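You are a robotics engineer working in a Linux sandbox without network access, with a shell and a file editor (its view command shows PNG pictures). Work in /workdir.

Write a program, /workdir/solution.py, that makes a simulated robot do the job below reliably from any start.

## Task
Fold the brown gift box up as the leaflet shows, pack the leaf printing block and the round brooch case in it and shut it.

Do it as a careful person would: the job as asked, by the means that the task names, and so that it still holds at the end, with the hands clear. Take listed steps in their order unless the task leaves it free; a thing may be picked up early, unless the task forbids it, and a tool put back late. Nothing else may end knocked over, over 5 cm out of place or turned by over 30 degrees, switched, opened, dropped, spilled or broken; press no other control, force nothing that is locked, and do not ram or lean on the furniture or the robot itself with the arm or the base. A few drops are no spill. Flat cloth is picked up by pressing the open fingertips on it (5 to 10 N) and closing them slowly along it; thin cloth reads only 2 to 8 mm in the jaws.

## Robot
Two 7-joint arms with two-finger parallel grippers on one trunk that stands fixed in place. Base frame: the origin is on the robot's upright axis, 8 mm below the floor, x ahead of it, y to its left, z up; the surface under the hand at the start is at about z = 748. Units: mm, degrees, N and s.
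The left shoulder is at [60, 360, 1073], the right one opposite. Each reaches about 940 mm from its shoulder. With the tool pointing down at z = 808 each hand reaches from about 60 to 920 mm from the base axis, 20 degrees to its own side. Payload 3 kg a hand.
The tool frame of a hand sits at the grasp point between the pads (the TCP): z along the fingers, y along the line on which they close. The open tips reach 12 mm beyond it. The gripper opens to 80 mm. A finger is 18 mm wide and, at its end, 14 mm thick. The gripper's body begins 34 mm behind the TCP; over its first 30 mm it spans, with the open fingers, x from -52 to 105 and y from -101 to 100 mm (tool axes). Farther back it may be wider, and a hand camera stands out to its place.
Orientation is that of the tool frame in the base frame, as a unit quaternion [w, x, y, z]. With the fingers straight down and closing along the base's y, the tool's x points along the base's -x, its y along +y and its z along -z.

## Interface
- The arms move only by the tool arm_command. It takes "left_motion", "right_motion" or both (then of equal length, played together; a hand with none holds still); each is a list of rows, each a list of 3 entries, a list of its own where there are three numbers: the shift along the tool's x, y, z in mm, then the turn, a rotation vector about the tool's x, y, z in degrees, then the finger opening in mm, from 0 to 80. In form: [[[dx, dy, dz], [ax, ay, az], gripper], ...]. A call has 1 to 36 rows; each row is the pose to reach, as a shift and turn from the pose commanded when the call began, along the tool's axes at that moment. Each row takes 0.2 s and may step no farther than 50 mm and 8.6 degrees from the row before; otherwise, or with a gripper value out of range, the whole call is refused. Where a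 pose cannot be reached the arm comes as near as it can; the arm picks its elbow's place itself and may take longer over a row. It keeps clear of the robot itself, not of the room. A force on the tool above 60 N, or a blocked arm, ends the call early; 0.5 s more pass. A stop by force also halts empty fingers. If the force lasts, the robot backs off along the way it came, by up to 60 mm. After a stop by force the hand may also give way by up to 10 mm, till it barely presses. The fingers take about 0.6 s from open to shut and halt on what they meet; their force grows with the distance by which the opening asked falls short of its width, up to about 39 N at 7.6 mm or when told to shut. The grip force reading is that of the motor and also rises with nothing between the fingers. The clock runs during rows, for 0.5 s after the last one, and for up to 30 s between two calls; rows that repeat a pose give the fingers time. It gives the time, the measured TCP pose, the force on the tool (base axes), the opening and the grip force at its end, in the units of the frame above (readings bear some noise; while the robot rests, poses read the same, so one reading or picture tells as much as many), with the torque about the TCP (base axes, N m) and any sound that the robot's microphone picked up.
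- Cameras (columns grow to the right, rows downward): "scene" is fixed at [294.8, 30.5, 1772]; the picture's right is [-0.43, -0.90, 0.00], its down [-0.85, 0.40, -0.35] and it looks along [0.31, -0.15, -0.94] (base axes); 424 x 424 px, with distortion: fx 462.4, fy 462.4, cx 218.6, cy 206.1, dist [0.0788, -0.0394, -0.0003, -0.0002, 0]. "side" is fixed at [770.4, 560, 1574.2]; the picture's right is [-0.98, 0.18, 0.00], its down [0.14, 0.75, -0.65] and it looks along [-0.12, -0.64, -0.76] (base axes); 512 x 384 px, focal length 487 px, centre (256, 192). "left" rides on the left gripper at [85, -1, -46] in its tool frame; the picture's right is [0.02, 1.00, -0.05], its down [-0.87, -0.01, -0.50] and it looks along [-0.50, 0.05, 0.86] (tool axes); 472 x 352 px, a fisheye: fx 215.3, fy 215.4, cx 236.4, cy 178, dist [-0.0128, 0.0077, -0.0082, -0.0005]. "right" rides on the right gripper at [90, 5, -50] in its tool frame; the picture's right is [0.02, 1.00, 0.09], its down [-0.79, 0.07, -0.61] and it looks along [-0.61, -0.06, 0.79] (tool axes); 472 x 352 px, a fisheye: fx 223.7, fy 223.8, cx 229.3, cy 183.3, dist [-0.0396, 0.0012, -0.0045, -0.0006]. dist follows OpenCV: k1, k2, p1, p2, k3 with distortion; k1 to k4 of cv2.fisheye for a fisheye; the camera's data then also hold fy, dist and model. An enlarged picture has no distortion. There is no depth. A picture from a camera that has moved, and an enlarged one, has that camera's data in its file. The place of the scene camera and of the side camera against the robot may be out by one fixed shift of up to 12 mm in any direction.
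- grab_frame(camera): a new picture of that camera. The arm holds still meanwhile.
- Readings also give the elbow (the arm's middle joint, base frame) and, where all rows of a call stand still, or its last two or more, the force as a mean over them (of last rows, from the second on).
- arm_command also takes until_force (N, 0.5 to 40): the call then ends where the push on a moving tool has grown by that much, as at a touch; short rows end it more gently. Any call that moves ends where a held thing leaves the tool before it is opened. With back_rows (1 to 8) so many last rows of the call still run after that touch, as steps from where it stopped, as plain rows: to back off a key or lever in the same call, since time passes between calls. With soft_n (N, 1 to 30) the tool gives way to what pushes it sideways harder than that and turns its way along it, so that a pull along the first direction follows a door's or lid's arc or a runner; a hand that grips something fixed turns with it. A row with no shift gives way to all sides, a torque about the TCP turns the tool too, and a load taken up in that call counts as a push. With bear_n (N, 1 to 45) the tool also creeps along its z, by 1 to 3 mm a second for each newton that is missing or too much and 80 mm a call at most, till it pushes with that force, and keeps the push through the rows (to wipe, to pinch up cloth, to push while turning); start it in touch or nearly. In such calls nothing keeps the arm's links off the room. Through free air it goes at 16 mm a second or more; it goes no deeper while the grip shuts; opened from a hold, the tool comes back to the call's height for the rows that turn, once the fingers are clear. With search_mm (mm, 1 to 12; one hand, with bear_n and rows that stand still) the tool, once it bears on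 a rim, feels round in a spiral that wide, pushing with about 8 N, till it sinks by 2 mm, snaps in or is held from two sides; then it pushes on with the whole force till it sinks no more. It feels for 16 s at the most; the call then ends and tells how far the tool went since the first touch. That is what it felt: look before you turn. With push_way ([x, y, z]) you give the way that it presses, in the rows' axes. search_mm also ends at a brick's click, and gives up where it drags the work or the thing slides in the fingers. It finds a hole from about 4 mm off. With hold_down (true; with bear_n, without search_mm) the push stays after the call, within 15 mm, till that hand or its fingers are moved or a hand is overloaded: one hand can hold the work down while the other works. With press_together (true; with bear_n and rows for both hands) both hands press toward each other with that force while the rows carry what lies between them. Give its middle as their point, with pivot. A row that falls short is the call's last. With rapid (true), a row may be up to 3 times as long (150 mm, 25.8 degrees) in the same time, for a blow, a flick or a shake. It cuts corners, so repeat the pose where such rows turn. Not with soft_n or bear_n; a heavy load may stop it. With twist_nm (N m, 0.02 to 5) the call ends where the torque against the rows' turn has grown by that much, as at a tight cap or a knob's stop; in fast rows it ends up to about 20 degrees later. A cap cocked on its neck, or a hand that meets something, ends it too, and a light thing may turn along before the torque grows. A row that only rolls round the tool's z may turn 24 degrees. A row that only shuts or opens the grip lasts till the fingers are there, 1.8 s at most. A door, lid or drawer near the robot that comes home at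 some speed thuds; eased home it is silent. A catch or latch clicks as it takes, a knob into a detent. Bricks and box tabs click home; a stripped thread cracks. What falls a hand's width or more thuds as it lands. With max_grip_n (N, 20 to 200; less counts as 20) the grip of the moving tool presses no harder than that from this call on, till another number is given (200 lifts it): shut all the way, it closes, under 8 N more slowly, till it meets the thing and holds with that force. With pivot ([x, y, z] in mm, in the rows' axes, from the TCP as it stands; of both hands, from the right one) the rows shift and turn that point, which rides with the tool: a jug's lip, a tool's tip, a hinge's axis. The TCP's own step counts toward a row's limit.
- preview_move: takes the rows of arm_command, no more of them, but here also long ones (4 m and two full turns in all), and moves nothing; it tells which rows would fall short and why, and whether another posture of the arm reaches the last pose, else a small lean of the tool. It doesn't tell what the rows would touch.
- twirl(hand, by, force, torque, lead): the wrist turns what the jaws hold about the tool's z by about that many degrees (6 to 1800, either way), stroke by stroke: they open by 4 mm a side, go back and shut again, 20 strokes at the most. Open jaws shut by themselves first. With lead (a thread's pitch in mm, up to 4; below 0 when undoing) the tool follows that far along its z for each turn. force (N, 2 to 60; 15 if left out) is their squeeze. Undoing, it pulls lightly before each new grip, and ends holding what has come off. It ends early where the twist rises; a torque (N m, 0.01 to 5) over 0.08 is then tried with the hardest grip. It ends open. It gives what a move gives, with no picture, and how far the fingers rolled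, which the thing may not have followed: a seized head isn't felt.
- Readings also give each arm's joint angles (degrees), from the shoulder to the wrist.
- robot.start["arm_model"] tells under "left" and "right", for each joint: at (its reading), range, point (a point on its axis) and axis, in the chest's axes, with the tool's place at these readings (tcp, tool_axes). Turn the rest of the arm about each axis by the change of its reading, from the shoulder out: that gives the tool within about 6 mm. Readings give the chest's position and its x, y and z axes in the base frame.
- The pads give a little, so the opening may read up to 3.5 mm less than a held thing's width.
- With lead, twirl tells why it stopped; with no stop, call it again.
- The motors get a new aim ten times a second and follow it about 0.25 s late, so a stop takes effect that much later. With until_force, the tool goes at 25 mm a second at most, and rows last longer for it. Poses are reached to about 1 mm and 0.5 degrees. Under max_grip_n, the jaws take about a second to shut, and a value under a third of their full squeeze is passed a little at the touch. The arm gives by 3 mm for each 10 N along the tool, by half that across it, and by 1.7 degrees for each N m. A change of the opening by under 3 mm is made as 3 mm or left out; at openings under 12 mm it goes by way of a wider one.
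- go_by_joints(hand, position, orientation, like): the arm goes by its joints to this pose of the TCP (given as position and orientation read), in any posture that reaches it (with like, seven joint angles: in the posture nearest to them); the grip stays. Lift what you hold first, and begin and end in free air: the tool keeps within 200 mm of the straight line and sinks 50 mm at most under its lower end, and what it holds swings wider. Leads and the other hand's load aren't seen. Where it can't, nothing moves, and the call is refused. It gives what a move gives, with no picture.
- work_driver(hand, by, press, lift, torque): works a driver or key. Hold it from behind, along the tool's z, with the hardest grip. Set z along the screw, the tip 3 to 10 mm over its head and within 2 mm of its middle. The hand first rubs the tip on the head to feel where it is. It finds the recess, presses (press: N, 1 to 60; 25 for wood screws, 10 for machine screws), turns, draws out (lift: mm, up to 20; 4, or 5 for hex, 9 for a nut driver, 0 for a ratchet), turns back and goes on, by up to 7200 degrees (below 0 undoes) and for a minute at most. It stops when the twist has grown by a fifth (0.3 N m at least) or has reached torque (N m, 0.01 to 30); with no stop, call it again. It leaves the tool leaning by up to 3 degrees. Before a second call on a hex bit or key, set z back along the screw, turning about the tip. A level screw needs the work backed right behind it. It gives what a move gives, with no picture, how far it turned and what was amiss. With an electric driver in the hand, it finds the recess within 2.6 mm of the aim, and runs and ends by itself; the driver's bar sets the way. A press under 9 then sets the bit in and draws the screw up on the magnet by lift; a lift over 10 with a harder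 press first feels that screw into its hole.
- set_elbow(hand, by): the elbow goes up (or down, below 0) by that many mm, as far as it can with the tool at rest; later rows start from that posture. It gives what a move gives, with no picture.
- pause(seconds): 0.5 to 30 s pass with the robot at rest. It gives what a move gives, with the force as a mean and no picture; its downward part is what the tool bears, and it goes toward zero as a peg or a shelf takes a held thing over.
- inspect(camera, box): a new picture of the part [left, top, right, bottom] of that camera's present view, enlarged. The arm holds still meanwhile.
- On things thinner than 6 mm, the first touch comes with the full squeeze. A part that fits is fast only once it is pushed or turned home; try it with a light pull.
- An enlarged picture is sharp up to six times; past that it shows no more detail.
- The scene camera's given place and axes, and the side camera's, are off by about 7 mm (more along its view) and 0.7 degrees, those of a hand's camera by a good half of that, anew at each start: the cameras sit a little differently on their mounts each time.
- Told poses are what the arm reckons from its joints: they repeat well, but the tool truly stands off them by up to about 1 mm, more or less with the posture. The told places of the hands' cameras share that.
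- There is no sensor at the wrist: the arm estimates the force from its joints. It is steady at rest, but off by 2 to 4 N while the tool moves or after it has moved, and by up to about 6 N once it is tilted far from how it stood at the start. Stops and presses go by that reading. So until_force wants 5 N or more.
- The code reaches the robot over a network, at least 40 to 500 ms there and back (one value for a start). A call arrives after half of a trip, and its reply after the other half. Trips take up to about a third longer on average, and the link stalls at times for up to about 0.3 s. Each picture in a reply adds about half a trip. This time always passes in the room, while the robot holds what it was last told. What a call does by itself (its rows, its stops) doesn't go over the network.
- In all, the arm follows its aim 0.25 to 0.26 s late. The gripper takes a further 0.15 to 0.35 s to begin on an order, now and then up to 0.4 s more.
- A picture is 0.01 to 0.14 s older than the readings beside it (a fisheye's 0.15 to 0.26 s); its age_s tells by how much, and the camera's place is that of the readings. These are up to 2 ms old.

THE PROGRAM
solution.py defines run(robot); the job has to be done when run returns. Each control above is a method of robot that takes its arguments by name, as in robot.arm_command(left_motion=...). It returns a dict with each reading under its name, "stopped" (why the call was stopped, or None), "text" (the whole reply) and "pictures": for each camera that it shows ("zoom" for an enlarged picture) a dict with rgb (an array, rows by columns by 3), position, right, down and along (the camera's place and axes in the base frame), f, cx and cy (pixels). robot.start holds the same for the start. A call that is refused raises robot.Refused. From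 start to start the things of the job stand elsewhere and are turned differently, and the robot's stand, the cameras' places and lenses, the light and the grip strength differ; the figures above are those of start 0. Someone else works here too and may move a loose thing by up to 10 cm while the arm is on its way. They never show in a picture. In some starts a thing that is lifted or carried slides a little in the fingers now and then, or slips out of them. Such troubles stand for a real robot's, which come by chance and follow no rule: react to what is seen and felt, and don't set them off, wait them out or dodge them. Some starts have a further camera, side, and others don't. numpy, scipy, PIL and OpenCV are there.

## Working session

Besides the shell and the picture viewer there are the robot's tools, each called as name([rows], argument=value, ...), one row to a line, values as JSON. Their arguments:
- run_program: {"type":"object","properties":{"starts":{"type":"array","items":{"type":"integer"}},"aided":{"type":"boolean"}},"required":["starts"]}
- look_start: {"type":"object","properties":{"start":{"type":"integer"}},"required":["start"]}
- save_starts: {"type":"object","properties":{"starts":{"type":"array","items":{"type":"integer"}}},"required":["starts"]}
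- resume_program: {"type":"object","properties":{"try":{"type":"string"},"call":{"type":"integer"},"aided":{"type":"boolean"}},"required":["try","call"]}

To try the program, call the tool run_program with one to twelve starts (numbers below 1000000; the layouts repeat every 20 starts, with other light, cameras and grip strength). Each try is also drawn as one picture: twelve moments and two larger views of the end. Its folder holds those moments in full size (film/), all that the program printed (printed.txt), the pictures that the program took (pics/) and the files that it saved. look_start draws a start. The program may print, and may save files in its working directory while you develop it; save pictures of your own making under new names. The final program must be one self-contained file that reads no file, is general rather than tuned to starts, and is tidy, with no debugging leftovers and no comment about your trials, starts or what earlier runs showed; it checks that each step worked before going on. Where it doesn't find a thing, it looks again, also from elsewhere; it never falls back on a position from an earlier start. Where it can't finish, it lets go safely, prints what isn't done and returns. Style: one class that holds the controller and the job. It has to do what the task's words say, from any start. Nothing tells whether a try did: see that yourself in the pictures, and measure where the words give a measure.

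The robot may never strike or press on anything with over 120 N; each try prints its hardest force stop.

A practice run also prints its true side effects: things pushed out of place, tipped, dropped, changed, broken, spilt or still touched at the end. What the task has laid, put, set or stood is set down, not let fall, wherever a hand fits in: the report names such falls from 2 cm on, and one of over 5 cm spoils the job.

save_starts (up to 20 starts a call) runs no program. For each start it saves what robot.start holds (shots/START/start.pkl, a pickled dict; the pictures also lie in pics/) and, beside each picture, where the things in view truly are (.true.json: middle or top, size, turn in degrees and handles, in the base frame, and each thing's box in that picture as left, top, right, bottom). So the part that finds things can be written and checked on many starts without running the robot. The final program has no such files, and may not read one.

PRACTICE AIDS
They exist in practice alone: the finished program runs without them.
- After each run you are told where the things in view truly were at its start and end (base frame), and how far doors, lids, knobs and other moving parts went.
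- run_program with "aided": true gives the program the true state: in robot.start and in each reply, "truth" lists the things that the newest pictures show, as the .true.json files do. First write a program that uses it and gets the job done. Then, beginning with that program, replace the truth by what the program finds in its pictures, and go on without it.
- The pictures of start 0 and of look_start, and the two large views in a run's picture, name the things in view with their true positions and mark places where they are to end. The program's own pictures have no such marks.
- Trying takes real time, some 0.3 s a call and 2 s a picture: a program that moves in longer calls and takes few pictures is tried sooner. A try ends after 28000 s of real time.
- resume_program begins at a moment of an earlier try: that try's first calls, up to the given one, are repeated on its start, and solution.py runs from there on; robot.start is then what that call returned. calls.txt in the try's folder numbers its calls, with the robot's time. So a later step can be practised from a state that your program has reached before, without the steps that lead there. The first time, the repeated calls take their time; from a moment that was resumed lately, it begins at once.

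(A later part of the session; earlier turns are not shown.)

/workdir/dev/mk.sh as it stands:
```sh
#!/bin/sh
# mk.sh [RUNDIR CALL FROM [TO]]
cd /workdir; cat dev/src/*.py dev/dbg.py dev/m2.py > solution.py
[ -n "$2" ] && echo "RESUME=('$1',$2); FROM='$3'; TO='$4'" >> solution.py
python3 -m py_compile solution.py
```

```bash
cd /workdir && cat dev/src/f_pack.py dev/src/g_job.py; cat dev/dbg.py dev/m2.py; cat dev/sm.sh dev/lg.sh
```

```text
    # ---------------------------------------------------------------- packing

    def look_for(self, name, likely, hand='left'):
        """Find one of the goods and look at it from straight above: its place and heading in the box frame."""
        for place in (likely, 180 + 200j, -40 + 380j, 120 - 20j, -100 + 60j, 40 + 220j):
            for height in (380, 260, 260, 260):
                roll = self.easy_roll(hand, placed(self.box, lifted(place, 0))) - self.box[3] - 70
                self.travel(hand, self.lookout(hand, lifted(place, height), roll, 12), 200)
                found = self.find_good(self.photograph(hand), name)
                if not found:
                    break
                if height < 300 and abs(found[0] - place) < 20:
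                    return found
                place = found[0]
        raise RuntimeError(f'the {name} is not to be found')

    @staticmethod
    def choose_grip(name, lying):
        """How to take one of the goods: (the fingers' room beside the other one and the tray's walls, the hand's roll)."""
        def room(roll):
            corners = (vec(-9, 0, 9)[:, None] + 1j * (GOODS[name]['opening'] / 2 + vec(0, 7, 14))).ravel()
            fingers = middle + np.r_[corners, -corners] * np.exp(1j * np.radians(roll))
            gaps = [abs(outside(fingers, 76.5, 78)) - 4]
            for other, (place, angle) in lying.items():
                own = (fingers - place) / np.exp(1j * np.radians(angle))
                if other != name:
                    gaps.append(outside(own, 40, 24) if other == 'block' else abs(own) - 28)
            return min(np.min(gaps), 12)

        middle, along = lying[name]
        rolls = [wrap(2 * along + 90) / 2 - 45] if name == 'block' else range(-150, 31, 10)
        roll = max(rolls, key=lambda roll: room(roll) - abs(roll + 80) / 50)
        return room(roll), roll

    def take_up(self, name, place, roll, hand='left'):
        """Go down over one of the goods, if it still lies there, and grip it. Tells whether it is in the hand."""
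        def at(z):
            return self.key(lifted(place, z), tool(roll), GOODS[name]['opening'])

        self.travel(hand, at(105))
        found = self.find_good(self.photograph(hand), name)
        if found and abs(found[0] - place) > 14:
            return False
        self.move(hand, [at(60)], 12)
        if not self.touch(hand, at(-6)) or self.spot(hand)[2] > 15.5:
            return False
        self.move(hand, [at(self.spot(hand)[2] + 7)])
        self.grip(hand, 0)
        return 5 < GOODS[name]['opening'] - self.reading[hand + '_width'] < 26

    def carry_to(self, place, roll, hand='left'):
        """Carry what the hand holds, low except over the tray, and lower it till it stands. Tells whether it is still held."""
        def at(where, z):
            return self.key(lifted(where, z), tool(roll), 0)

        here = self.spot(hand)
        far = here[1] > 150 > place.imag
        keys = [self.shifted(hand, ((45 if far else 73) - here[2]) * Z)]
        keys += [at(place.real + 150j, z) for z in (45, 73) if far] + [at(place, 73)] * 2
        if not self.move(hand, keys, 14, 6, may_stop=True):
            self.touch(hand, at(place, 0))
        self.wait(1)
        return self.reading[hand + '_width'] > 30

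    def pack_one(self, name, place, roll, goal, hand='left'):
        """Bring one of the goods to a goal in the tray; tells whether it was set down there."""
        done = self.take_up(name, place, roll) and self.carry_to(goal, GOODS[name]['roll'])
        if done and self.spot(hand)[2] > 19:
            self.carry_to(place, roll)
            done = False
        self.grip(hand, min(self.reading[hand + '_width'] + 8, 80))
        self.move(hand, [self.shifted(hand, 70 * Z)], 12)
        return done

    def pack_goods(self):
        def clear_of_the_lid(name):
            place, angle = lying[name]
            half = (29, 29) if name == 'case' else abs(rot(Z, angle)[:2, :2]) @ (40, 24)
            return abs(place.real) + half[0] < 66 and -80 + half[1] < place.imag < 66 - half[1]

        set_down, likely = set(), dict.fromkeys(GOODS, 60 + 260j)
        for _ in range(10):
            self.locate('left', 110, ['back', 'lid'], 330)
            lying = {name: self.look_for(name, likely[name]) for name in GOODS}
            likely = {name: place for name, (place, _) in lying.items()}
            grips = {name: self.choose_grip(name, lying) for name in GOODS}
            loose = [name for name in GOODS if not clear_of_the_lid(name) or name not in set_down and grips[name][0] > 0]
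            if not loose:
                return
            name = max(loose, key=lambda name: min(grips[name][0], 4))
            set_down.discard(name)
            beside_case = 15 * (name == 'block' and clear_of_the_lid('case'))
            if self.pack_one(name, lying[name][0], grips[name][1], GOODS[name]['place'] + beside_case):
                set_down.add(name)
                likely[name] = GOODS[name]['place']
        raise RuntimeError('the goods do not go into the tray')

    # ---------------------------------------------------------------- the job

    def let_go(self):
        """Set down what is carried, open the hands and draw them up out of the work."""
        self.pinning.clear()
        self.aim = {hand: (*self.measured(hand), self.aim[hand][2]) for hand in HANDS}
        for hand in ('right', 'left'):
            try:
                width = self.reading[hand + '_width']
                if width - self.aim[hand][2] > 30:
                    self.touch(hand, self.shifted(hand, -self.spot(hand)[2] * Z))
                self.grip(hand, min(width + 12, 80), may_stop=True)
                position, turn, opening = self.aim[hand]
                self.move(hand, [(position + 20 * Z - back * turn[:, 2], turn, opening) for back in (0, 110)], 10)
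            except (RuntimeError, self.robot.Refused) as trouble:
                print(f'The {hand} hand could not be drawn back: {trouble}')

    def steps(self):
        return {'finding the blank': (self.survey, self.feel_table),
                'making room for it': (self.push_blank, self.calibrate_cameras),
                'folding the sides': (self.fold_sides,),
                'folding the ears': (self.fold_back_ears, self.fold_front_ears),
                'folding and locking the front wall': (self.fold_front, self.tuck_front, self.lock_front),
                'folding the back wall': (self.carry_tray, self.raise_back),
                'folding the wings and the flap': (self.fold_wings, self.fold_flap, self.stand_lid),
                'packing the block and the case': (self.pack_goods,),
                'shutting the lid': (self.shut_lid,)}

    def run(self):
        to_do = self.steps()
        try:
            for name in list(to_do):
                for step in to_do[name]:
                    step()
                del to_do[name]
            print('The box is folded, packed and shut.')
        except (RuntimeError, self.robot.Refused) as trouble:
            self.let_go()
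            print(f'Stopped: {trouble}. Not done: {", ".join(to_do)}.')


def run(robot):
    GiftBoxJob(robot).run()

import time, pickle, traceback, glob
np.set_printoptions(legacy='1.25',precision=1, suppress=True, linewidth=200)
AB={'left side':'Ls','right side':'Rs','left front ear':'Lfe','right front ear':'Rfe','left back ear':'Lbe','right back ear':'Rbe','front wall':'fw','wall top':'wt','inner wall':'iw','back wall':'bw','lid':'lid','left lid wing':'Lw','right lid wing':'Rw','lid flap':'fl'}
def truebox(T):
    if 'brown gift box' not in T: return np.full(4,np.nan)
    b=T['brown gift box']; P=[b['centre'][:2]];Q=[(0,0)]
    for k,q in (('front wall',(0,81.5)),('back wall',(0,-81.5)),('left side',(76.5,0)),('right side',(-76.5,0))):
        if k in T: P.append(T[k]['pivot'][:2]);Q.append(q)
    if all(abs(T[k]['now'])<3 for k in ('lid','back wall') if k in T):
        for k,q in (('lid',(0,-130.5)),('lid flap',(0,-283.7))):
            if k in T: P.append(T[k]['pivot'][:2]);Q.append(q)
    if len(P)<3: return vec(*b['centre'][:2],b['foot_top_z'][0],wrap(b['yaw']-180))
    P=np.array(P)@(1,1j);Q=np.array(Q)@(1,1j); r=((P-P.mean())*(Q-Q.mean()).conj()).sum(); r/=abs(r); o=P.mean()-r*Q.mean()
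    return vec(o.real,o.imag,b['foot_top_z'][0],np.degrees(np.angle(r)))
class Spy:
    def __init__(s,robot): s.r=robot; s.start=robot.start; s.Refused=robot.Refused; s.n=0; s.T={}; s.note(robot.start); s.job=None; s.t0=time.time(); s.states={}
    def note(s,r):
        if r.get('truth'): s.T={t['name'].replace('brown gift box ',''):t for t in r['truth']}
        return r
    def __getattr__(s,k):
        def f(**kw):
            if s.job: s.states[s.n]=s.job.state()
            if s.n>1100 or time.time()-s.t0>3600: raise TimeoutError('WATCHDOG')
            s.n+=1; return s.note(getattr(s.r,k)(**kw))
        return f
class Dbg(GiftBoxJob):
    SKIP=('robot','reading','lens','D','last','logf','clearance')
    def __init__(s,robot,resume=None):
        s.logf=open('log.txt','w'); s.last={}
        spy=Spy(robot)
        if resume:
            D=pickle.load(open(glob.glob(f'/workdir/runs/{resume[0]}/data.pkl')[0],'rb')); spy.start=D['start']
        super().__init__(spy); s.D={'start':spy.start,'views':[]}
        if resume:
            s.__dict__.update(pickle.loads(D['states'][resume[1]])); s.clearance=D['clearance']; spy.n=resume[1]; spy.states=D['states']; s.wait(.5)
        spy.job=s
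    def state(s): return pickle.dumps({k:v for k,v in s.__dict__.items() if k not in s.SKIP})
    def short(s):
        out=[]; T=s.robot.T
        for k,a in AB.items():
            if k in T and abs(T[k]['now']-s.last.get(k,0))>=1: out.append(f"{a}={T[k]['now']:.0f}"); s.last[k]=T[k]['now']
        if 'brown gift box' in T:
            e=s.box-truebox(T)
            if np.abs(e-s.last.get('e',99)).max()>1: out.append(f'err{e}'); s.last['e']=e
            if T['brown gift box']['tilt']!=s.last.get('t',0): s.last['t']=T['brown gift box']['tilt']; out.append(f"tilt{s.last['t']}")
        return ' '.join(out)
    def log(s,*a): print(s.robot.n,f"{s.reading['time_s']:.0f}s",*a,s.short(),file=s.logf,flush=True)
    def where(s):
        return '/'.join(f.name for f in traceback.extract_stack() if hasattr(GiftBoxJob,f.name) and f.name not in ('take','play','move','run','fit','__init__'))
    def take(s,r):
        super().take(r); w=s.where()
        if 'photograph' in w or ('swing_elbow' in w and not r['stopped'] and s.robot.n>20): return
        ex=' | '.join(l for l in r['text'].split('\n') if not l.startswith(('left_','right_','chest','time_s','hardest press','stops so far','left joints','right joints')) and 'as much as was asked' not in l)
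        h=s.last.get('h',[])
        s.log(w,*[f"{k[0]}{s.spot(k)} F{s.force(k).round()} w{r[k+'_width']}"+s.elb(k) for k in h],ex[:300])
    def play(s,paths,*a,**k):
        s.last['h']=list(paths); return super().play(paths,*a,**k)
    def develop(s,h,p):
        s.D['views'].append(dict(n=s.robot.n,tag=s.where(),hand=h,pic=p,T=s.robot.T,state=s.state())); return super().develop(h,p)
    def fit(s,views,creases=(),*a,**k):
        q=super().fit(views,creases,*a,**k)
        if a!=((12,6),): s.last.pop('e',0); s.log('  FIT',s.where(),s.box.round()[[0,1,3]],f"{q['all']:.2f}",*[round(s.folds[c]) for c in creases])
        return q
    def find_good(s,v,name):
        f=super().find_good(v,name); t=s.robot.T.get({'block':'leaf printing block','case':'round brooch case'}[name])
        tr=t and (np.round(flat((vec(*t['centre'])-s.box[:3])@rot(Z,s.box[3]))),round(wrap(t['yaw']-s.box[3]-180)),round(t['foot_top_z'][0]-s.box[2]),t['tilt'])
        s.log('GOOD',name,f and (np.round(f[0]),wrap(f[1])),tr); return f
    def lag(s,h,w):
        v=super().lag(h,w); s.log('LAG',round(v,1)); return v
    def balls(s,k):
        P,R=s.arm_chain(k,s.reading[k+'_joint angles']); zt=R[:,2]; W,O,E,S=P[5],P[7]-207.4*zt,P[3],P[0]
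        u=unit(O-W); n=unit(np.cross(u,zt))*-HANDS[k]; f=rot(unit(np.cross(E-S,W-S)),12.13)@unit(W-E)
        B=[(W+n*80,52),(W+n*20,55),(W+n*95-f*55,38),(W+n*85-f*110,36),(W+n*50-f*170,52),(W-f*230,58),(W-f*320,60),(E,75),(O-zt*35,48),(O+zt*10,50),(O+zt*70,45)]
        B+=[(P[7]+R@vec(*p),r) for *p,r in [(0,y,-60,27) for y in (-75,-37,0,37,75)]+[(-35,0,-80,20),(87,0,-58,22)]]
        al=unit(W-S); sd=unit(np.cross(Z,al))
        return np.array([b[0] for b in B]),np.array([b[1] for b in B]),HANDS[k]*heading(((E-S)@np.cross(al,sd),(E-S)@sd))
    def elb(s,k):
        L,R=s.balls('left'),s.balls('right'); D=np.linalg.norm(L[0][:,None]-R[0][None],axis=2)-L[1][:,None]-R[1][None]; D[11:,11:]=999
        A=L if k=='left' else R; sw=A[2]; J=s.reading[k+'_joint angles']; low=(A[0][:8,2]-A[1][:8]).min()-s.box[2]
        lo,hi=np.transpose(s.robot.start['arm_model'][k]['range']); m=np.minimum(J-lo,hi-J)
        q=[h for h in s.pinning if h!=k and s.force(h)[2]<20]
        return ((f' sw{sw:.0f}' if abs(sw-s.elbows[k])>25 and k not in s.pinning else '')+(f' GAP{D.min():.0f}' if D.min()<25 else '')+(f' LOW{low:.0f}' if low<50 else '')
          +(f' J56:{J[4]:.0f},{J[5]:.0f}' if abs(J[4])>85 and J[5]<20 else '')+(f' LIM{m.argmin()+1}:{J[m.argmin()]:.0f}' if m.min()<5 else '')+''.join(f' WEAK{s.force(h)[2]:.0f}' for h in q))
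    def dump(s):
        s.robot.states[s.robot.n]=s.state(); s.D['states']=s.robot.states; s.D['clearance']=getattr(s,'clearance',None); pickle.dump(s.D,open('data.pkl','wb'))
def run(robot):
    j=Dbg(robot,RESUME)
    try: main(j)
    except Exception as e:
        print('EXC',j.robot.n,repr(e)[:200]); j.log(traceback.format_exc())
    finally: j.dump()
RESUME=None
RESUME=None
FROM='survey'; TO=None
def main(j):
    S=GiftBoxJob.steps(j); flat_=[f for v in S.values() for f in v]; names=[f.__name__ for f in flat_]
    keep=names[names.index(FROM):names.index(TO) if TO else None]
    def wrap_(f):
        def g():
            j.log('STEP',f.__name__)
            try: f()
            except Exception: j.log(traceback.format_exc()); raise
        return g
    j.SKIP=j.SKIP+('steps','SKIP')
    j.steps=lambda:{k:[wrap_(f) for f in v if f.__name__ in keep] for k,v in S.items()}
    j.run()
#!/bin/sh
# sm.sh RUN : one-glance summary of each start
for d in /workdir/runs/$1*; do echo "== ${d##*/} $(tail -1 $d/printed.txt | cut -c1-150)"; grep ' STEP' $d/log.txt | awk '{printf "%s:%s ", substr($4,1,12), $1}' | sed 's/[()"]//g'; echo; grep -o 'leant on something, up to [0-9]*\|GAP[-0-9]*\|LOW[-0-9]*\|LIM[0-9]\|out of reach\|held thing' $d/log.txt | sed 's/GAP\(1\|2\)[0-9]/GAP\1x/' | sort | uniq -c | tr -s ' ' | tr '\n' ';'; echo " lifts $(grep -c LAG $d/log.txt)"; done
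#!/bin/sh
# lg.sh RUNDIRPREFIX from to [all]
awk -v a=${2:-0} -v b=${3:-9999} '$1>=a && $1<=b' /workdir/runs/$1*/log.txt | grep -v '^  ' | grep -v "${4}travel [lr]\[[^=]*w[0-9.]*  *$" | sed 's/  */ /g; s/\[ /[/g; s/\. / /g; s/\.\]/]/g; s/ \]/]/g; s/^\([0-9]*\) [0-9]*s \([a-z_]*\/\)*\([a-z_]*\)/\1 \3/; s/ {}//g; s/FIT [a-z_/]*/FIT/; s/hand out of reach, approached as far as the arm can/OOR/; s/-0 /0 /g; s/\.0\([] ]\)/\1/g' | sed "s/the held thing left the tool; the commanded pose is now the measured one/HELD/; s/stopped in row/row/" | cut -c1-${C:-150}
```

```bash
cd /workdir && dev/mk.sh && tail -5 solution.py
```

```text
            except Exception: j.log(traceback.format_exc()); raise
        return g
    j.SKIP=j.SKIP+('steps','SKIP')
    j.steps=lambda:{k:[wrap_(f) for f in v if f.__name__ in keep] for k,v in S.items()}
    j.run()
```

run_program(starts=[117,1008,1004,1002,35,24], aided=true)

```text
start 117: the program ran to its end; ended at 1169 s after 442 calls; force stops 0; side effects: none; picture: runs/068_start117/film.png
truly, at the start (base frame, mm): brown gift box middle [448.0, -99.0, 750.0], turned -145.0 degrees; leaf printing block middle [433.0, 239.0, 770.0], turned 104.0 degrees; brown gift box inside top [449.0, -101.0, 751.0], turned -145.0 degrees; round brooch case middle [467.0, 132.0, 769.0], turned 147.0 degrees; brown gift box left lid wing middle [643.0, -220.0, 750.0], turned to 0.0 degrees (shut 90.0, open 0.0); brown gift box lid middle [567.0, -269.0, 750.0], turned to 0.0 degrees (shut 90.0, open 0.0); brown gift box left back ear middle [592.0, -128.0, 750.0], turned to 0.0 degrees (shut 90.0, open 0.0); brown gift box lid flap middle [622.0, -348.0, 750.0], turned to 0.0 degrees (shut 90.0, open 0.0); brown gift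 box back wall middle [509.0, -186.0, 750.0], turned to -0.0 degrees (shut 90.0, open 0.0); gift box leaflet middle [797.0, 9.0, 881.0], turned -64.0 degrees; brown gift box right lid wing middle [494.0, -324.0, 750.0], turned to 0.0 degrees (shut 90.0, open 0.0); brown gift box left side middle [531.0, -41.0, 750.0], turned to -0.0 degrees (shut 90.0, open 0.0); brown gift box right back ear middle [426.0, -244.0, 750.0], turned to 0.0 degrees (shut 90.0, open 0.0); goods board middle [435.0, 192.0, 755.0], turned 21.0 degrees; brown gift box right side middle [365.0, -157.0, 750.0], turned to -0.0 degrees (shut 90.0, open 0.0); brown gift box left front ear middle [470.0, 47.0, 750.0], turned to -0.0 degrees (shut 90.0, open 0.0)
truly, at the end (base frame, mm): brown gift box middle [521.0, -91.0, 750.0], turned -177.0 degrees; leaf printing block middle [524.0, -75.0, 760.0], turned -176.0 degrees; brown gift box inside top [522.0, -92.0, 751.0], turned -177.0 degrees; round brooch case middle [510.0, -138.0, 760.0], turned 137.0 degrees; goods board middle [435.0, 192.0, 755.0], turned 21.0 degrees; brown gift box wall top middle [517.0, -12.0, 799.0], turned to 92.0 degrees (shut 90.0, open 0.0); brown gift box left front ear middle [564.0, -10.0, 775.0], turned to 89.6 degrees (shut 90.0, open 0.0); brown gift box front wall middle [517.0, -9.0, 774.0], turned to 89.4 degrees (shut 90.0, open 0.0); brown gift box lid flap middle [517.0, -21.0, 780.0], turned to 87.3 degrees (shut 90.0, open 0.0); brown gift box left back ear middle [575.0, -166.0, 774.0], turned to 89.4 degrees (shut 90.0, open 0.0); brown gift box inner wall middle [517.0, -16.0, 774.0], turned to 87.1 degrees (shut 90.0, open 0.0); brown gift box back wall middle [526.0, -173.0, 774.0], turned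 to 87.4 degrees (shut 90.0, open 0.0); brown gift box right front ear middle [470.0, -15.0, 775.0], turned to 89.6 degrees (shut 90.0, open 0.0); brown gift box right back ear middle [477.0, -172.0, 774.0], turned to 89.4 degrees (shut 90.0, open 0.0); gift box leaflet middle [797.0, 9.0, 881.0], turned -64.0 degrees; brown gift box lid middle [522.0, -98.0, 799.0], turned to 92.2 degrees (shut 90.0, open 0.0)
truly, parts that move: brown gift box left lid wing turns from 90 (shut) to 0 (open) degrees: 0 at the start, 0 to 151.5 on the way, 90.6 at the end; brown gift box lid turns from 90 (shut) to 0 (open) degrees: 0 at the start, -1 to 92.2 on the way, 92.2 at the end; brown gift box left back ear turns from 90 (shut) to 0 (open) degrees: 0 at the start, -17.2 to 150.7 on the way, 89.4 at the end; brown gift box lid flap turns from 90 (shut) to 0 (open) degrees: 0 at the start, -2.6 to 114.2 on the way, 87.3 at the end; brown gift box back wall turns from 90 (shut) to 0 (open) degrees: -0 at the start, -1 to 90.5 on the way, 87.4 at the end; brown gift box right lid wing turns from 90 (shut) to 0 (open) degrees: 0 at the start, 0 to 152.8 on the way, 91.4 at the end; brown gift box left side turns from 90 (shut) to 0 (open) degrees: -0 at the start, -0 to 144.6 on the way, 89.6 at the end; brown gift box right back ear turns from 90 (shut) to 0 (open) degrees: 0 at the start, -18.3 to 149.5 on the way, 89.4 at the end
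The box is folded, packed and shut.

start 1008: the program ran to its end; ended at 1068 s after 417 calls; force stops 0; side effects: none; picture: runs/068_start1008/film.png
truly, at the start (base frame, mm): brown gift box middle [405.0, -181.0, 740.0], turned -169.0 degrees; leaf printing block middle [391.0, 209.0, 759.0], turned -49.0 degrees; brown gift box inside top [405.0, -183.0, 741.0], turned -169.0 degrees; round brooch case middle [373.0, 317.0, 758.0], turned 110.0 degrees; brown gift box left side middle [504.0, -162.0, 740.0], turned to -0.0 degrees (shut 90.0, open 0.0); brown gift box left back ear middle [524.0, -266.0, 740.0], turned to 0.0 degrees (shut 90.0, open 0.0); brown gift box back wall middle [425.0, -285.0, 740.0], turned to -0.0 degrees (shut 90.0, open 0.0); brown gift box left front ear middle [484.0, -56.0, 740.0], turned to -0.0 degrees (shut 90.0, open 0.0); brown gift box left lid wing middle [534.0, -370.0, 740.0], turned to 0.0 degrees (shut 90.0, open 0.0); brown gift box front wall middle [385.0, -77.0, 740.0], turned to -0.0 degrees (shut 90.0, open 0.0); brown gift box lid middle [444.0, -384.0, 740.0], turned to 0.0 degrees (shut 90.0, open 0.0); brown gift box right side middle [306.0, -200.0, 740.0], turned to -0.0 degrees (shut 90.0, open 0.0); brown gift box right back ear middle [326.0, -304.0, 740.0], turned to 0.0 degrees (shut 90.0, open 0.0); brown gift box wall top middle [380.0, -49.0, 740.0], turned to -0.0 degrees (shut 90.0, open 0.0); gift box leaflet middle [709.0, -19.0, 871.0], turned -93.0 degrees; brown gift box inner wall middle [374.0, -22.0, 740.0], turned to 0.0 degrees (shut 90.0, open 0.0)
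truly, at the end (base frame, mm): brown gift box middle [452.0, -180.0, 740.0], turned -172.0 degrees; leaf printing block middle [454.0, -161.0, 750.0], turned 8.0 degrees; brown gift box inside top [452.0, -182.0, 741.0], turned -172.0 degrees; round brooch case middle [444.0, -225.0, 749.0], turned 100.0 degrees; gift box leaflet middle [709.0, -19.0, 871.0], turned -93.0 degrees; brown gift box wall top middle [440.0, -102.0, 789.0], turned to 92.3 degrees (shut 90.0, open 0.0); brown gift box left front ear middle [487.0, -95.0, 764.0], turned to 89.6 degrees (shut 90.0, open 0.0); brown gift box front wall middle [440.0, -99.0, 764.0], turned to 89.4 degrees (shut 90.0, open 0.0); brown gift box lid flap middle [441.0, -110.0, 772.0], turned to 87.9 degrees (shut 90.0, open 0.0); brown gift box inner wall middle [441.0, -106.0, 764.0], turned to 86.9 degrees (shut 90.0, open 0.0); brown gift box right front ear middle [393.0, -109.0, 765.0], turned to 89.6 degrees (shut 90.0, open 0.0); goods board middle [383.0, 273.0, 744.0], turned -178.0 degrees; brown gift box left lid wing middle [523.0, -173.0, 771.0], turned to 90.2 degrees (shut 90.0, open 0.0); brown gift box left back ear middle [512.0, -250.0, 764.0], turned to 89.4 degrees (shut 90.0, open 0.0); brown gift box left side middle [527.0, -169.0, 764.0], turned to 89.7 degrees (shut 90.0, open 0.0); brown gift box lid middle [453.0, -187.0, 790.0], turned to 91.5 degrees (shut 90.0, open 0.0)
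truly, parts that move: brown gift box left side turns from 90 (shut) to 0 (open) degrees: -0 at the start, -0 to 146.4 on the way, 89.7 at the end; brown gift box left back ear turns from 90 (shut) to 0 (open) degrees: 0 at the start, -24.1 to 150.6 on the way, 89.4 at the end; brown gift box back wall turns from 90 (shut) to 0 (open) degrees: -0 at the start, -0.4 to 90.5 on the way, 87.3 at the end; brown gift box left front ear turns from 90 (shut) to 0 (open) degrees: -0 at the start, -23.7 to 148.6 on the way, 89.6 at the end; brown gift box left lid wing turns from 90 (shut) to 0 (open) degrees: 0 at the start, 0 to 151.4 on the way, 90.2 at the end; brown gift box front wall turns from 90 (shut) to 0 (open) degrees: -0 at the start, -1.2 to 90.7 on the way, 89.4 at the end; brown gift box lid turns from 90 (shut) to 0 (open) degrees: 0 at the start, -0.8 to 91.5 on the way, 91.5 at the end; brown gift box right side turns from 90 (shut) to 0 (open) degrees: -0 at the start, -0 to 146.8 on the way, 89.6 at the end
The box is folded, packed and shut.

start 1004: the program ran to its end; ended at 1188 s after 437 calls; force stops 0; side effects: none; picture: runs/068_start1004/film.png
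truly, at the start (base frame, mm): brown gift box middle [436.0, -230.0, 736.0], turned -172.0 degrees; leaf printing block middle [464.0, 168.0, 755.0], turned -127.0 degrees; brown gift box inside top [436.0, -232.0, 737.0], turned -172.0 degrees; round brooch case middle [418.0, 233.0, 755.0], turned 130.0 degrees; gift box leaflet middle [773.0, -202.0, 867.0], turned -98.0 degrees; brown gift box left side middle [536.0, -216.0, 736.0], turned to -0.0 degrees (shut 90.0, open 0.0); brown gift box left back ear middle [551.0, -320.0, 736.0], turned to 0.0 degrees (shut 90.0, open 0.0); brown gift box left front ear middle [520.0, -109.0, 736.0], turned to -0.0 degrees (shut 90.0, open 0.0); brown gift box back wall middle [451.0, -335.0, 736.0], turned to -0.0 degrees (shut 90.0, open 0.0); brown gift box front wall middle [420.0, -125.0, 736.0], turned to -0.0 degrees (shut 90.0, open 0.0); brown gift box wall top middle [416.0, -98.0, 736.0], turned to -0.0 degrees (shut 90.0, open 0.0); brown gift box left lid wing middle [556.0, -425.0, 736.0], turned to 0.0 degrees (shut 90.0, open 0.0); brown gift box inner wall middle [412.0, -70.0, 736.0], turned to 0.0 degrees (shut 90.0, open 0.0); brown gift box right side middle [336.0, -245.0, 736.0], turned to -0.0 degrees (shut 90.0, open 0.0); goods board middle [431.0, 209.0, 741.0], turned -151.0 degrees; brown gift box lid middle [466.0, -435.0, 736.0], turned to 0.0 degrees (shut 90.0, open 0.0)
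truly, at the end (base frame, mm): brown gift box middle [475.0, -77.0, 736.0], turned -180.0 degrees; leaf printing block middle [479.0, -60.0, 746.0], turned 0.0 degrees; brown gift box inside top [475.0, -78.0, 737.0], turned -180.0 degrees; round brooch case middle [460.0, -120.0, 746.0], turned 120.0 degrees; goods board middle [431.0, 209.0, 741.0], turned -151.0 degrees; brown gift box wall top middle [475.0, 2.0, 785.0], turned to 91.0 degrees (shut 90.0, open 0.0); gift box leaflet middle [773.0, -202.0, 867.0], turned -98.0 degrees; brown gift box left front ear middle [522.0, 2.0, 761.0], turned to 89.6 degrees (shut 90.0, open 0.0); brown gift box front wall middle [475.0, 5.0, 761.0], turned to 89.4 degrees (shut 90.0, open 0.0); brown gift box lid flap middle [475.0, -6.0, 765.0], turned to 87.2 degrees (shut 90.0, open 0.0); brown gift box inner wall middle [475.0, -2.0, 761.0], turned to 88.2 degrees (shut 90.0, open 0.0); brown gift box left back ear middle [525.0, -155.0, 761.0], turned to 89.4 degrees (shut 90.0, open 0.0); brown gift box right front ear middle [428.0, 2.0, 761.0], turned to 89.6 degrees (shut 90.0, open 0.0); brown gift box back wall middle [475.0, -159.0, 761.0], turned to 87.4 degrees (shut 90.0, open 0.0); brown gift box left lid wing middle [547.0, -80.0, 766.0], turned to 90.9 degrees (shut 90.0, open 0.0); brown gift box left side middle [552.0, -76.0, 761.0], turned to 89.6 degrees (shut 90.0, open 0.0)
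truly, parts that move: brown gift box left side turns from 90 (shut) to 0 (open) degrees: -0 at the start, -0 to 144.3 on the way, 89.6 at the end; brown gift box left back ear turns from 90 (shut) to 0 (open) degrees: 0 at the start, -16.6 to 150.5 on the way, 89.4 at the end; brown gift box left front ear turns from 90 (shut) to 0 (open) degrees: -0 at the start, -16.3 to 148.5 on the way, 89.6 at the end; brown gift box back wall turns from 90 (shut) to 0 (open) degrees: -0 at the start, -0.5 to 90.5 on the way, 87.4 at the end; brown gift box front wall turns from 90 (shut) to 0 (open) degrees: -0 at the start, -0.6 to 90.9 on the way, 89.4 at the end; brown gift box wall top turns from 90 (shut) to 0 (open) degrees: -0 at the start, -0.3 to 98.4 on the way, 91 at the end; brown gift box left lid wing turns from 90 (shut) to 0 (open) degrees: 0 at the start, 0 to 152 on the way, 90.9 at the end; brown gift box inner wall turns from 90 (shut) to 0 (open) degrees: 0 at the start, -7 to 109.7 on the way, 88.2 at the end
The box is folded, packed and shut.

start 1002: the program ran to its end; ended at 565 s after 217 calls; force stops 0; side effects: gift box inner is still touched; picture: runs/068_start1002/film.png
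truly, at the start (base frame, mm): brown gift box middle [464.0, -36.0, 741.0], turned -168.0 degrees; leaf printing block middle [513.0, 226.0, 760.0], turned 87.0 degrees; brown gift box inside top [464.0, -37.0, 743.0], turned -168.0 degrees; round brooch case middle [414.0, 262.0, 761.0], turned 90.0 degrees; brown gift box left side middle [563.0, -15.0, 741.0], turned to -0.0 degrees (shut 90.0, open 0.0); brown gift box back wall middle [485.0, -140.0, 741.0], turned to -0.0 degrees (shut 90.0, open 0.0); brown gift box right side middle [365.0, -56.0, 741.0], turned to -0.0 degrees (shut 90.0, open 0.0); brown gift box front wall middle [442.0, 68.0, 741.0], turned to -0.0 degrees (shut 90.0, open 0.0); brown gift box left back ear middle [584.0, -119.0, 741.0], turned to 0.0 degrees (shut 90.0, open 0.0); goods board middle [455.0, 244.0, 746.0], turned -98.0 degrees; brown gift box left front ear middle [541.0, 90.0, 741.0], turned to -0.0 degrees (shut 90.0, open 0.0); brown gift box wall top middle [436.0, 96.0, 741.0], turned to -0.0 degrees (shut 90.0, open 0.0); brown gift box right back ear middle [386.0, -160.0, 741.0], turned to 0.0 degrees (shut 90.0, open 0.0); brown gift box right front ear middle [343.0, 49.0, 741.0], turned to -0.0 degrees (shut 90.0, open 0.0); brown gift box inner wall middle [431.0, 122.0, 741.0], turned to 0.0 degrees (shut 90.0, open 0.0); gift box leaflet middle [762.0, -48.0, 872.0], turned -79.0 degrees
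truly, at the end (base frame, mm): brown gift box middle [447.0, -95.0, 805.0], turned 179.0 degrees; leaf printing block middle [513.0, 226.0, 760.0], turned 87.0 degrees; brown gift box inside top [447.0, -97.0, 806.0], turned 179.0 degrees; round brooch case middle [414.0, 262.0, 761.0], turned 90.0 degrees; brown gift box inner wall middle [449.0, -12.0, 891.0], turned to 69.9 degrees (shut 90.0, open 0.0); brown gift box wall top middle [449.0, 7.0, 873.0], turned to 9.3 degrees (shut 90.0, open 0.0); brown gift box front wall middle [449.0, -5.0, 848.0], turned to 49.0 degrees (shut 90.0, open 0.0); brown gift box left front ear middle [497.0, -25.0, 850.0], turned to 86.1 degrees (shut 90.0, open 0.0); brown gift box right front ear middle [400.0, -24.0, 850.0], turned to 88.1 degrees (shut 90.0, open 0.0); brown gift box right back ear middle [395.0, -179.0, 810.0], turned to 84.6 degrees (shut 90.0, open 0.0); brown gift box left back ear middle [496.0, -180.0, 810.0], turned to 85.6 degrees (shut 90.0, open 0.0); brown gift box back wall middle [445.0, -198.0, 779.0], turned to 2.5 degrees (shut 90.0, open 0.0); brown gift box lid middle [443.0, -298.0, 761.0], turned to 2.2 degrees (shut 90.0, open 0.0); brown gift box left side middle [525.0, -103.0, 829.0], turned to 87.5 degrees (shut 90.0, open 0.0); brown gift box right side middle [370.0, -100.0, 829.0], turned to 87.5 degrees (shut 90.0, open 0.0); brown gift box right lid wing middle [352.0, -299.0, 761.0], turned to 0.2 degrees (shut 90.0, open 0.0)
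truly, parts that move: brown gift box left side turns from 90 (shut) to 0 (open) degrees: -0 at the start, -0 to 146.1 on the way, 87.5 at the end; brown gift box back wall turns from 90 (shut) to 0 (open) degrees: -0 at the start, -3.7 to 2.5 on the way, 2.5 at the end; brown gift box right side turns from 90 (shut) to 0 (open) degrees: -0 at the start, -0 to 146.1 on the way, 87.5 at the end; brown gift box front wall turns from 90 (shut) to 0 (open) degrees: -0 at the start, -0.1 to 90.6 on the way, 49 at the end; brown gift box left back ear turns from 90 (shut) to 0 (open) degrees: 0 at the start, -22.8 to 150.7 on the way, 85.6 at the end; brown gift box left front ear turns from 90 (shut) to 0 (open) degrees: -0 at the start, -22.5 to 145.8 on the way, 86.1 at the end; brown gift box wall top turns from 90 (shut) to 0 (open) degrees: -0 at the start, -3 to 26.4 on the way, 9.3 at the end; brown gift box right back ear turns from 90 (shut) to 0 (open) degrees: 0 at the start, -23 to 147.3 on the way, 84.6 at the end
Stopped: the inner wall does not come down over the ears. Not done: folding and locking the front wall, folding the back wall, folding the wings and the flap, packing the block and the case, shutting the lid.

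start 35: the program ran to its end; ended at 1189 s after 449 calls; force stops 0; side effects: none; picture: runs/068_start35/film.png
truly, at the start (base frame, mm): brown gift box middle [494.0, 13.0, 746.0], turned -134.0 degrees; leaf printing block middle [563.0, 298.0, 766.0], turned 80.0 degrees; brown gift box inside top [495.0, 12.0, 748.0], turned -134.0 degrees; round brooch case middle [595.0, 192.0, 765.0], turned -64.0 degrees; brown gift box back wall middle [570.0, -62.0, 746.0], turned to -0.0 degrees (shut 90.0, open 0.0); brown gift box right back ear middle [499.0, -133.0, 746.0], turned to 0.0 degrees (shut 90.0, open 0.0); brown gift box lid middle [642.0, -132.0, 746.0], turned to 0.0 degrees (shut 90.0, open 0.0); brown gift box right lid wing middle [580.0, -199.0, 746.0], turned to 0.0 degrees (shut 90.0, open 0.0); brown gift box right side middle [423.0, -59.0, 746.0], turned to -0.0 degrees (shut 90.0, open 0.0); brown gift box left back ear middle [640.0, 11.0, 746.0], turned to 0.0 degrees (shut 90.0, open 0.0); brown gift box left lid wing middle [708.0, -70.0, 746.0], turned to 0.0 degrees (shut 90.0, open 0.0); brown gift box left side middle [565.0, 85.0, 746.0], turned to -0.0 degrees (shut 90.0, open 0.0); goods board middle [572.0, 255.0, 751.0], turned 30.0 degrees; brown gift box lid flap middle [711.0, -200.0, 746.0], turned to 0.0 degrees (shut 90.0, open 0.0); brown gift box front wall middle [418.0, 87.0, 746.0], turned to -0.0 degrees (shut 90.0, open 0.0); brown gift box right front ear middle [346.0, 16.0, 746.0], turned to -0.0 degrees (shut 90.0, open 0.0)
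truly, at the end (base frame, mm): brown gift box middle [510.0, -30.0, 746.0], turned -178.0 degrees; leaf printing block middle [512.0, -13.0, 757.0], turned -178.0 degrees; brown gift box inside top [510.0, -32.0, 748.0], turned -178.0 degrees; round brooch case middle [498.0, -74.0, 756.0], turned -74.0 degrees; goods board middle [572.0, 255.0, 751.0], turned 30.0 degrees; brown gift box wall top middle [506.0, 49.0, 795.0], turned to 92.3 degrees (shut 90.0, open 0.0); brown gift box left front ear middle [554.0, 51.0, 771.0], turned to 89.6 degrees (shut 90.0, open 0.0); brown gift box front wall middle [506.0, 52.0, 771.0], turned to 89.4 degrees (shut 90.0, open 0.0); brown gift box left back ear middle [562.0, -106.0, 771.0], turned to 89.4 degrees (shut 90.0, open 0.0); brown gift box lid flap middle [507.0, 40.0, 777.0], turned to 87.5 degrees (shut 90.0, open 0.0); brown gift box inner wall middle [507.0, 45.0, 771.0], turned to 86.9 degrees (shut 90.0, open 0.0); brown gift box back wall middle [513.0, -112.0, 771.0], turned to 87.4 degrees (shut 90.0, open 0.0); brown gift box right front ear middle [459.0, 46.0, 771.0], turned to 89.6 degrees (shut 90.0, open 0.0); brown gift box right back ear middle [464.0, -110.0, 771.0], turned to 89.4 degrees (shut 90.0, open 0.0); brown gift box lid middle [510.0, -37.0, 796.0], turned to 92.1 degrees (shut 90.0, open 0.0); brown gift box left lid wing middle [582.0, -31.0, 777.0], turned to 91.3 degrees (shut 90.0, open 0.0)
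truly, parts that move: brown gift box back wall turns from 90 (shut) to 0 (open) degrees: -0 at the start, -0.2 to 90.5 on the way, 87.4 at the end; brown gift box right back ear turns from 90 (shut) to 0 (open) degrees: 0 at the start, -18.9 to 149.5 on the way, 89.4 at the end; brown gift box lid turns from 90 (shut) to 0 (open) degrees: 0 at the start, 0 to 92.1 on the way, 92.1 at the end; brown gift box right lid wing turns from 90 (shut) to 0 (open) degrees: 0 at the start, 0 to 153.3 on the way, 91.7 at the end; brown gift box right side turns from 90 (shut) to 0 (open) degrees: -0 at the start, -0 to 145.2 on the way, 89.6 at the end; brown gift box left back ear turns from 90 (shut) to 0 (open) degrees: 0 at the start, -17.9 to 150.7 on the way, 89.4 at the end; brown gift box left lid wing turns from 90 (shut) to 0 (open) degrees: 0 at the start, 0 to 152.7 on the way, 91.3 at the end; brown gift box left side turns from 90 (shut) to 0 (open) degrees: -0 at the start, -0 to 144.7 on the way, 89.6 at the end
The box is folded, packed and shut.

start 24: the program ran to its end; ended at 1109 s after 430 calls; force stops 0; side effects: none; picture: runs/068_start24/film.png
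truly, at the start (base frame, mm): brown gift box middle [436.0, -230.0, 736.0], turned -172.0 degrees; leaf printing block middle [464.0, 168.0, 755.0], turned -127.0 degrees; brown gift box inside top [436.0, -232.0, 737.0], turned -172.0 degrees; round brooch case middle [418.0, 233.0, 755.0], turned 129.0 degrees; gift box leaflet middle [773.0, -202.0, 867.0], turned -98.0 degrees; brown gift box left side middle [536.0, -216.0, 736.0], turned to -0.0 degrees (shut 90.0, open 0.0); brown gift box left back ear middle [551.0, -320.0, 736.0], turned to 0.0 degrees (shut 90.0, open 0.0); goods board middle [431.0, 209.0, 741.0], turned -151.0 degrees; brown gift box left front ear middle [520.0, -109.0, 736.0], turned to -0.0 degrees (shut 90.0, open 0.0); brown gift box back wall middle [451.0, -336.0, 736.0], turned to -0.0 degrees (shut 90.0, open 0.0); brown gift box left lid wing middle [556.0, -425.0, 736.0], turned to 0.0 degrees (shut 90.0, open 0.0); brown gift box front wall middle [420.0, -125.0, 736.0], turned to -0.0 degrees (shut 90.0, open 0.0); brown gift box wall top middle [416.0, -98.0, 736.0], turned to -0.0 degrees (shut 90.0, open 0.0); brown gift box lid middle [466.0, -435.0, 736.0], turned to 0.0 degrees (shut 90.0, open 0.0); brown gift box right side middle [336.0, -245.0, 736.0], turned to -0.0 degrees (shut 90.0, open 0.0); brown gift box inner wall middle [412.0, -70.0, 736.0], turned to 0.0 degrees (shut 90.0, open 0.0)
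truly, at the end (base frame, mm): brown gift box middle [462.0, -74.0, 736.0], turned -179.0 degrees; leaf printing block middle [469.0, -58.0, 746.0], turned 1.0 degrees; brown gift box inside top [462.0, -76.0, 737.0], turned -179.0 degrees; round brooch case middle [451.0, -118.0, 746.0], turned 119.0 degrees; goods board middle [431.0, 209.0, 741.0], turned -151.0 degrees; gift box leaflet middle [773.0, -202.0, 867.0], turned -98.0 degrees; brown gift box wall top middle [461.0, 4.0, 785.0], turned to 91.5 degrees (shut 90.0, open 0.0); brown gift box left front ear middle [509.0, 4.0, 761.0], turned to 89.6 degrees (shut 90.0, open 0.0); brown gift box front wall middle [461.0, 7.0, 761.0], turned to 89.4 degrees (shut 90.0, open 0.0); brown gift box lid flap middle [461.0, -4.0, 766.0], turned to 87.4 degrees (shut 90.0, open 0.0); brown gift box inner wall middle [461.0, 0.0, 761.0], turned to 87.6 degrees (shut 90.0, open 0.0); brown gift box left back ear middle [512.0, -152.0, 761.0], turned to 89.4 degrees (shut 90.0, open 0.0); brown gift box right front ear middle [414.0, 3.0, 761.0], turned to 89.6 degrees (shut 90.0, open 0.0); brown gift box back wall middle [463.0, -157.0, 761.0], turned to 87.4 degrees (shut 90.0, open 0.0); brown gift box left lid wing middle [534.0, -78.0, 767.0], turned to 90.4 degrees (shut 90.0, open 0.0); brown gift box left side middle [539.0, -74.0, 761.0], turned to 89.6 degrees (shut 90.0, open 0.0)
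truly, parts that move: brown gift box left side turns from 90 (shut) to 0 (open) degrees: -0 at the start, -0 to 145.3 on the way, 89.6 at the end; brown gift box left back ear turns from 90 (shut) to 0 (open) degrees: 0 at the start, -21.2 to 151.4 on the way, 89.4 at the end; brown gift box left front ear turns from 90 (shut) to 0 (open) degrees: -0 at the start, -20.8 to 146.9 on the way, 89.6 at the end; brown gift box back wall turns from 90 (shut) to 0 (open) degrees: -0 at the start, -0.4 to 90.5 on the way, 87.4 at the end; brown gift box left lid wing turns from 90 (shut) to 0 (open) degrees: 0 at the start, 0 to 151.1 on the way, 90.4 at the end; brown gift box front wall turns from 90 (shut) to 0 (open) degrees: -0 at the start, -1.4 to 90.6 on the way, 89.4 at the end; brown gift box wall top turns from 90 (shut) to 0 (open) degrees: -0 at the start, -0.3 to 97.7 on the way, 91.5 at the end; brown gift box lid turns from 90 (shut) to 0 (open) degrees: 0 at the start, -0.8 to 92.1 on the way, 92.1 at the end
The box is folded, packed and shut.
```

```bash
cd /workdir && dev/sm.sh 068; C=190 dev/lg.sh 068_start1002 165 220
```

```text
== 068_start1002 Stopped: the inner wall does not come down over the ears. Not done: folding and locking the front wall, folding the back wall, folding the wings and t
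survey:0 feel_table:10 push_blank:13 calibrate_ca:50 fold_sides:70 fold_back_ea:123 fold_front_e:138 fold_front:168 tuck_front:195 
 1 held thing; lifts 3
== 068_start1004 The box is folded, packed and shut.
survey:0 feel_table:10 push_blank:13 calibrate_ca:32 fold_sides:52 fold_back_ea:120 fold_front_e:136 fold_front:165 tuck_front:190 lock_front:202 carry_tray:212 raise_back:227 fold_wings:271 fold_flap:309 stand_lid:325 pack_goods:333 shut_lid:408 
 1 held thing; lifts 6
== 068_start1008 The box is folded, packed and shut.
survey:0 feel_table:10 push_blank:13 calibrate_ca:23 fold_sides:43 fold_back_ea:97 fold_front_e:113 fold_front:142 tuck_front:168 lock_front:180 carry_tray:190 raise_back:206 fold_wings:252 fold_flap:290 stand_lid:306 pack_goods:314 shut_lid:389 
 3 LIM4; 1 held thing; lifts 6
== 068_start117 The box is folded, packed and shut.
survey:0 feel_table:10 push_blank:13 calibrate_ca:44 fold_sides:64 fold_back_ea:132 fold_front_e:147 fold_front:177 tuck_front:203 lock_front:215 carry_tray:225 raise_back:239 fold_wings:280 fold_flap:317 stand_lid:332 pack_goods:340 shut_lid:414 
 1 held thing; lifts 6
== 068_start24 The box is folded, packed and shut.
survey:0 feel_table:10 push_blank:13 calibrate_ca:32 fold_sides:52 fold_back_ea:113 fold_front_e:129 fold_front:158 tuck_front:184 lock_front:196 carry_tray:206 raise_back:221 fold_wings:265 fold_flap:303 stand_lid:318 pack_goods:326 shut_lid:401 
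 1 held thing; lifts 7
== 068_start35 The box is folded, packed and shut.
survey:0 feel_table:10 push_blank:13 calibrate_ca:46 fold_sides:66 fold_back_ea:134 fold_front_e:150 fold_front:180 tuck_front:206 lock_front:219 carry_tray:229 raise_back:244 fold_wings:285 fold_flap:322 stand_lid:338 pack_goods:346 shut_lid:420 
 2 held thing; lifts 6
165 grip l[-35.5 81.9 31] F[0 1 -1] w30.5 Rs=88
168 FIT [448 -84 -2] 0.99 87 86 87 91 err[0.9 -1 -0.4 -0.4]
168 STEP fold_front 
174 hold r[0.3 -106.8 5.2] F[-2 -7 34] w79.8 
175 hold r[0.3 -106.8 5.1] F[-3 -7 40] w79.8 
178 FIT [448 -84 -2] 1.00 err[0.9 -1 -0.4 -0.4]
180 lift_edge l[0.1 205.5 0.6] F[-1 3 8] w0 
180 LAG 2.5 
181 lift_edge l[0.7 174 43.9] F[1 6 8] w0 wt=11 iw=52 err[0.7 0 -0.4 -0.4]
182 lift_edge l[0.7 199.8 44.3] F[-1 -1 -0] w0 wt=0 iw=22
185 FIT [448 -84 -2] 1.00 21 err[0.9 -0.8 -0.4 -0.5]
187 pinch_end l[1 122.6 52.1] F[-2 3 1] w60.5 fw=2 wt=12 iw=63
188 pinch_end l[0.5 146.1 32.5] F[0 0 1] w30.5 wt=5 iw=53
189 grip l[0.5 150.2 32.1] F[-2 10 0] w2.5 wt=8 iw=62
190 fold_front l[1.5 82.6 88.1] F[4 5 4] w2.5 Ls=86 Lfe=90 Rfe=90 fw=90 wt=-3 iw=4
191 wait l[1.3 82.7 88] F[2 6 3] w2.5 wt=-2 iw=3
192 fold_front l[1 117.6 79.6] F[0 3 6] w2.5 Lfe=86 Rfe=88 fw=58 wt=1 iw=24
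193 grip l[0.7 117 79.7] F[0 -1 -1] w42.3 fw=52
194 fold_front l[0.6 182.2 73.3] F[-1 -2 -2] w42.3 
195 fold_front l[1.1 74.7 54.6] F[0 4 3] w42 Lfe=91 Rfe=91 fw=91 wt=16 iw=67
195 STEP tuck_front 
196 stroke_down l[1.3 65 46.1] F[2 3 4] w42.3 wt=22 iw=81
197 stroke_down l[1.2 65 42.1] F[2 5 5] w42.3 iw=87
198 stroke_down l[1.2 64.7 39.8] F[2 4 6] w42.6 iw=90
199 stroke_down l[1.6 67.2 36.4] F[0 4 8] w37.2 wt=18 iw=103
200 stroke_down l[1.9 67.7 33.8] F[1 -1 1] w36.1 WEAK4 row 2 (left hand): HELD Lfe=90 Rfe=90 fw=90 iw=108 err[0.7 0.2 -0.4 -0.3]
201 stroke_down l[0.8 67.1 30.4] F[2 -1 4] w36.1 iw=112
202 stroke_down l[0.1 69.2 26.4] F[2 1 4] w31.4 fw=90 iw=121
203 stroke_down l[0.3 69 23.5] F[1 3 5] w31.6 iw=124
204 stroke_down l[-0.4 70.3 17.8] F[0 1 4] w29.1 wt=23 iw=127
205 tuck_front l[0.1 70.2 13.1] F[0 3 6] w29.4 wt=21
206 tuck_front l[-0.9 74.9 11.3] F[2 -10 -2] w24.9 wt=26 iw=129 err[1.8 -2.6 -0.4 -0.7]
207 wait l[-1.2 76.1 11.2] F[0 -7 -2] w24.1 Ls=88 iw=130
208 tuck_front l[-0.4 73.8 11.5] F[1 10 4] w28 wt=15 iw=134
209 tuck_front l[-1.1 74.4 11.9] F[3 -9 -3] w27.7 
210 wait l[-1.2 74.7 12.1] F[3 -8 -2] w27.4 Rs=89 wt=14 iw=136
211 tuck_front l[0.1 72.5 11.7] F[-1 7 4] w33.9 Ls=89 fw=88 wt=11 iw=129
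212 tuck_front l[-0.7 73.6 12.4] F[1 -12 -3] w33.3 wt=8 iw=132 err[2.6 -4.1 -0.4 -0.9]
213 wait l[-0.9 74.1 12.3] F[1 -11 -3] w33.3 wt=7 iw=133
213 Traceback (most recent call last):
214 grip r[0.2 -102.2 5.2] F[2 6 43] w79.5 sw37 
215 let_go r[0.3 -134.7 117.5] F[0 -1 -2] w79.5 sw39 fw=90 wt=10 iw=139 bw=-4 lid=-2 err[1.3 -4.4 -2.4 -0.8] tilt12
216 grip l[-0.6 78 13.6] F[3 0 0] w41.2 Ls=88 Rs=88 Lfe=87 Rfe=88 fw=61 wt=12 iw=98 bw=0 lid=0 err[1.7 2.9 -0.4 -1.6] tilt0
217 let_go l[-0.7 78.3 144] F[-1 -1 -2] w40.9 fw=49 wt=9 iw=70 bw=2 lid=2 err[1 10.2 -43.4 -1.2] tilt15
```

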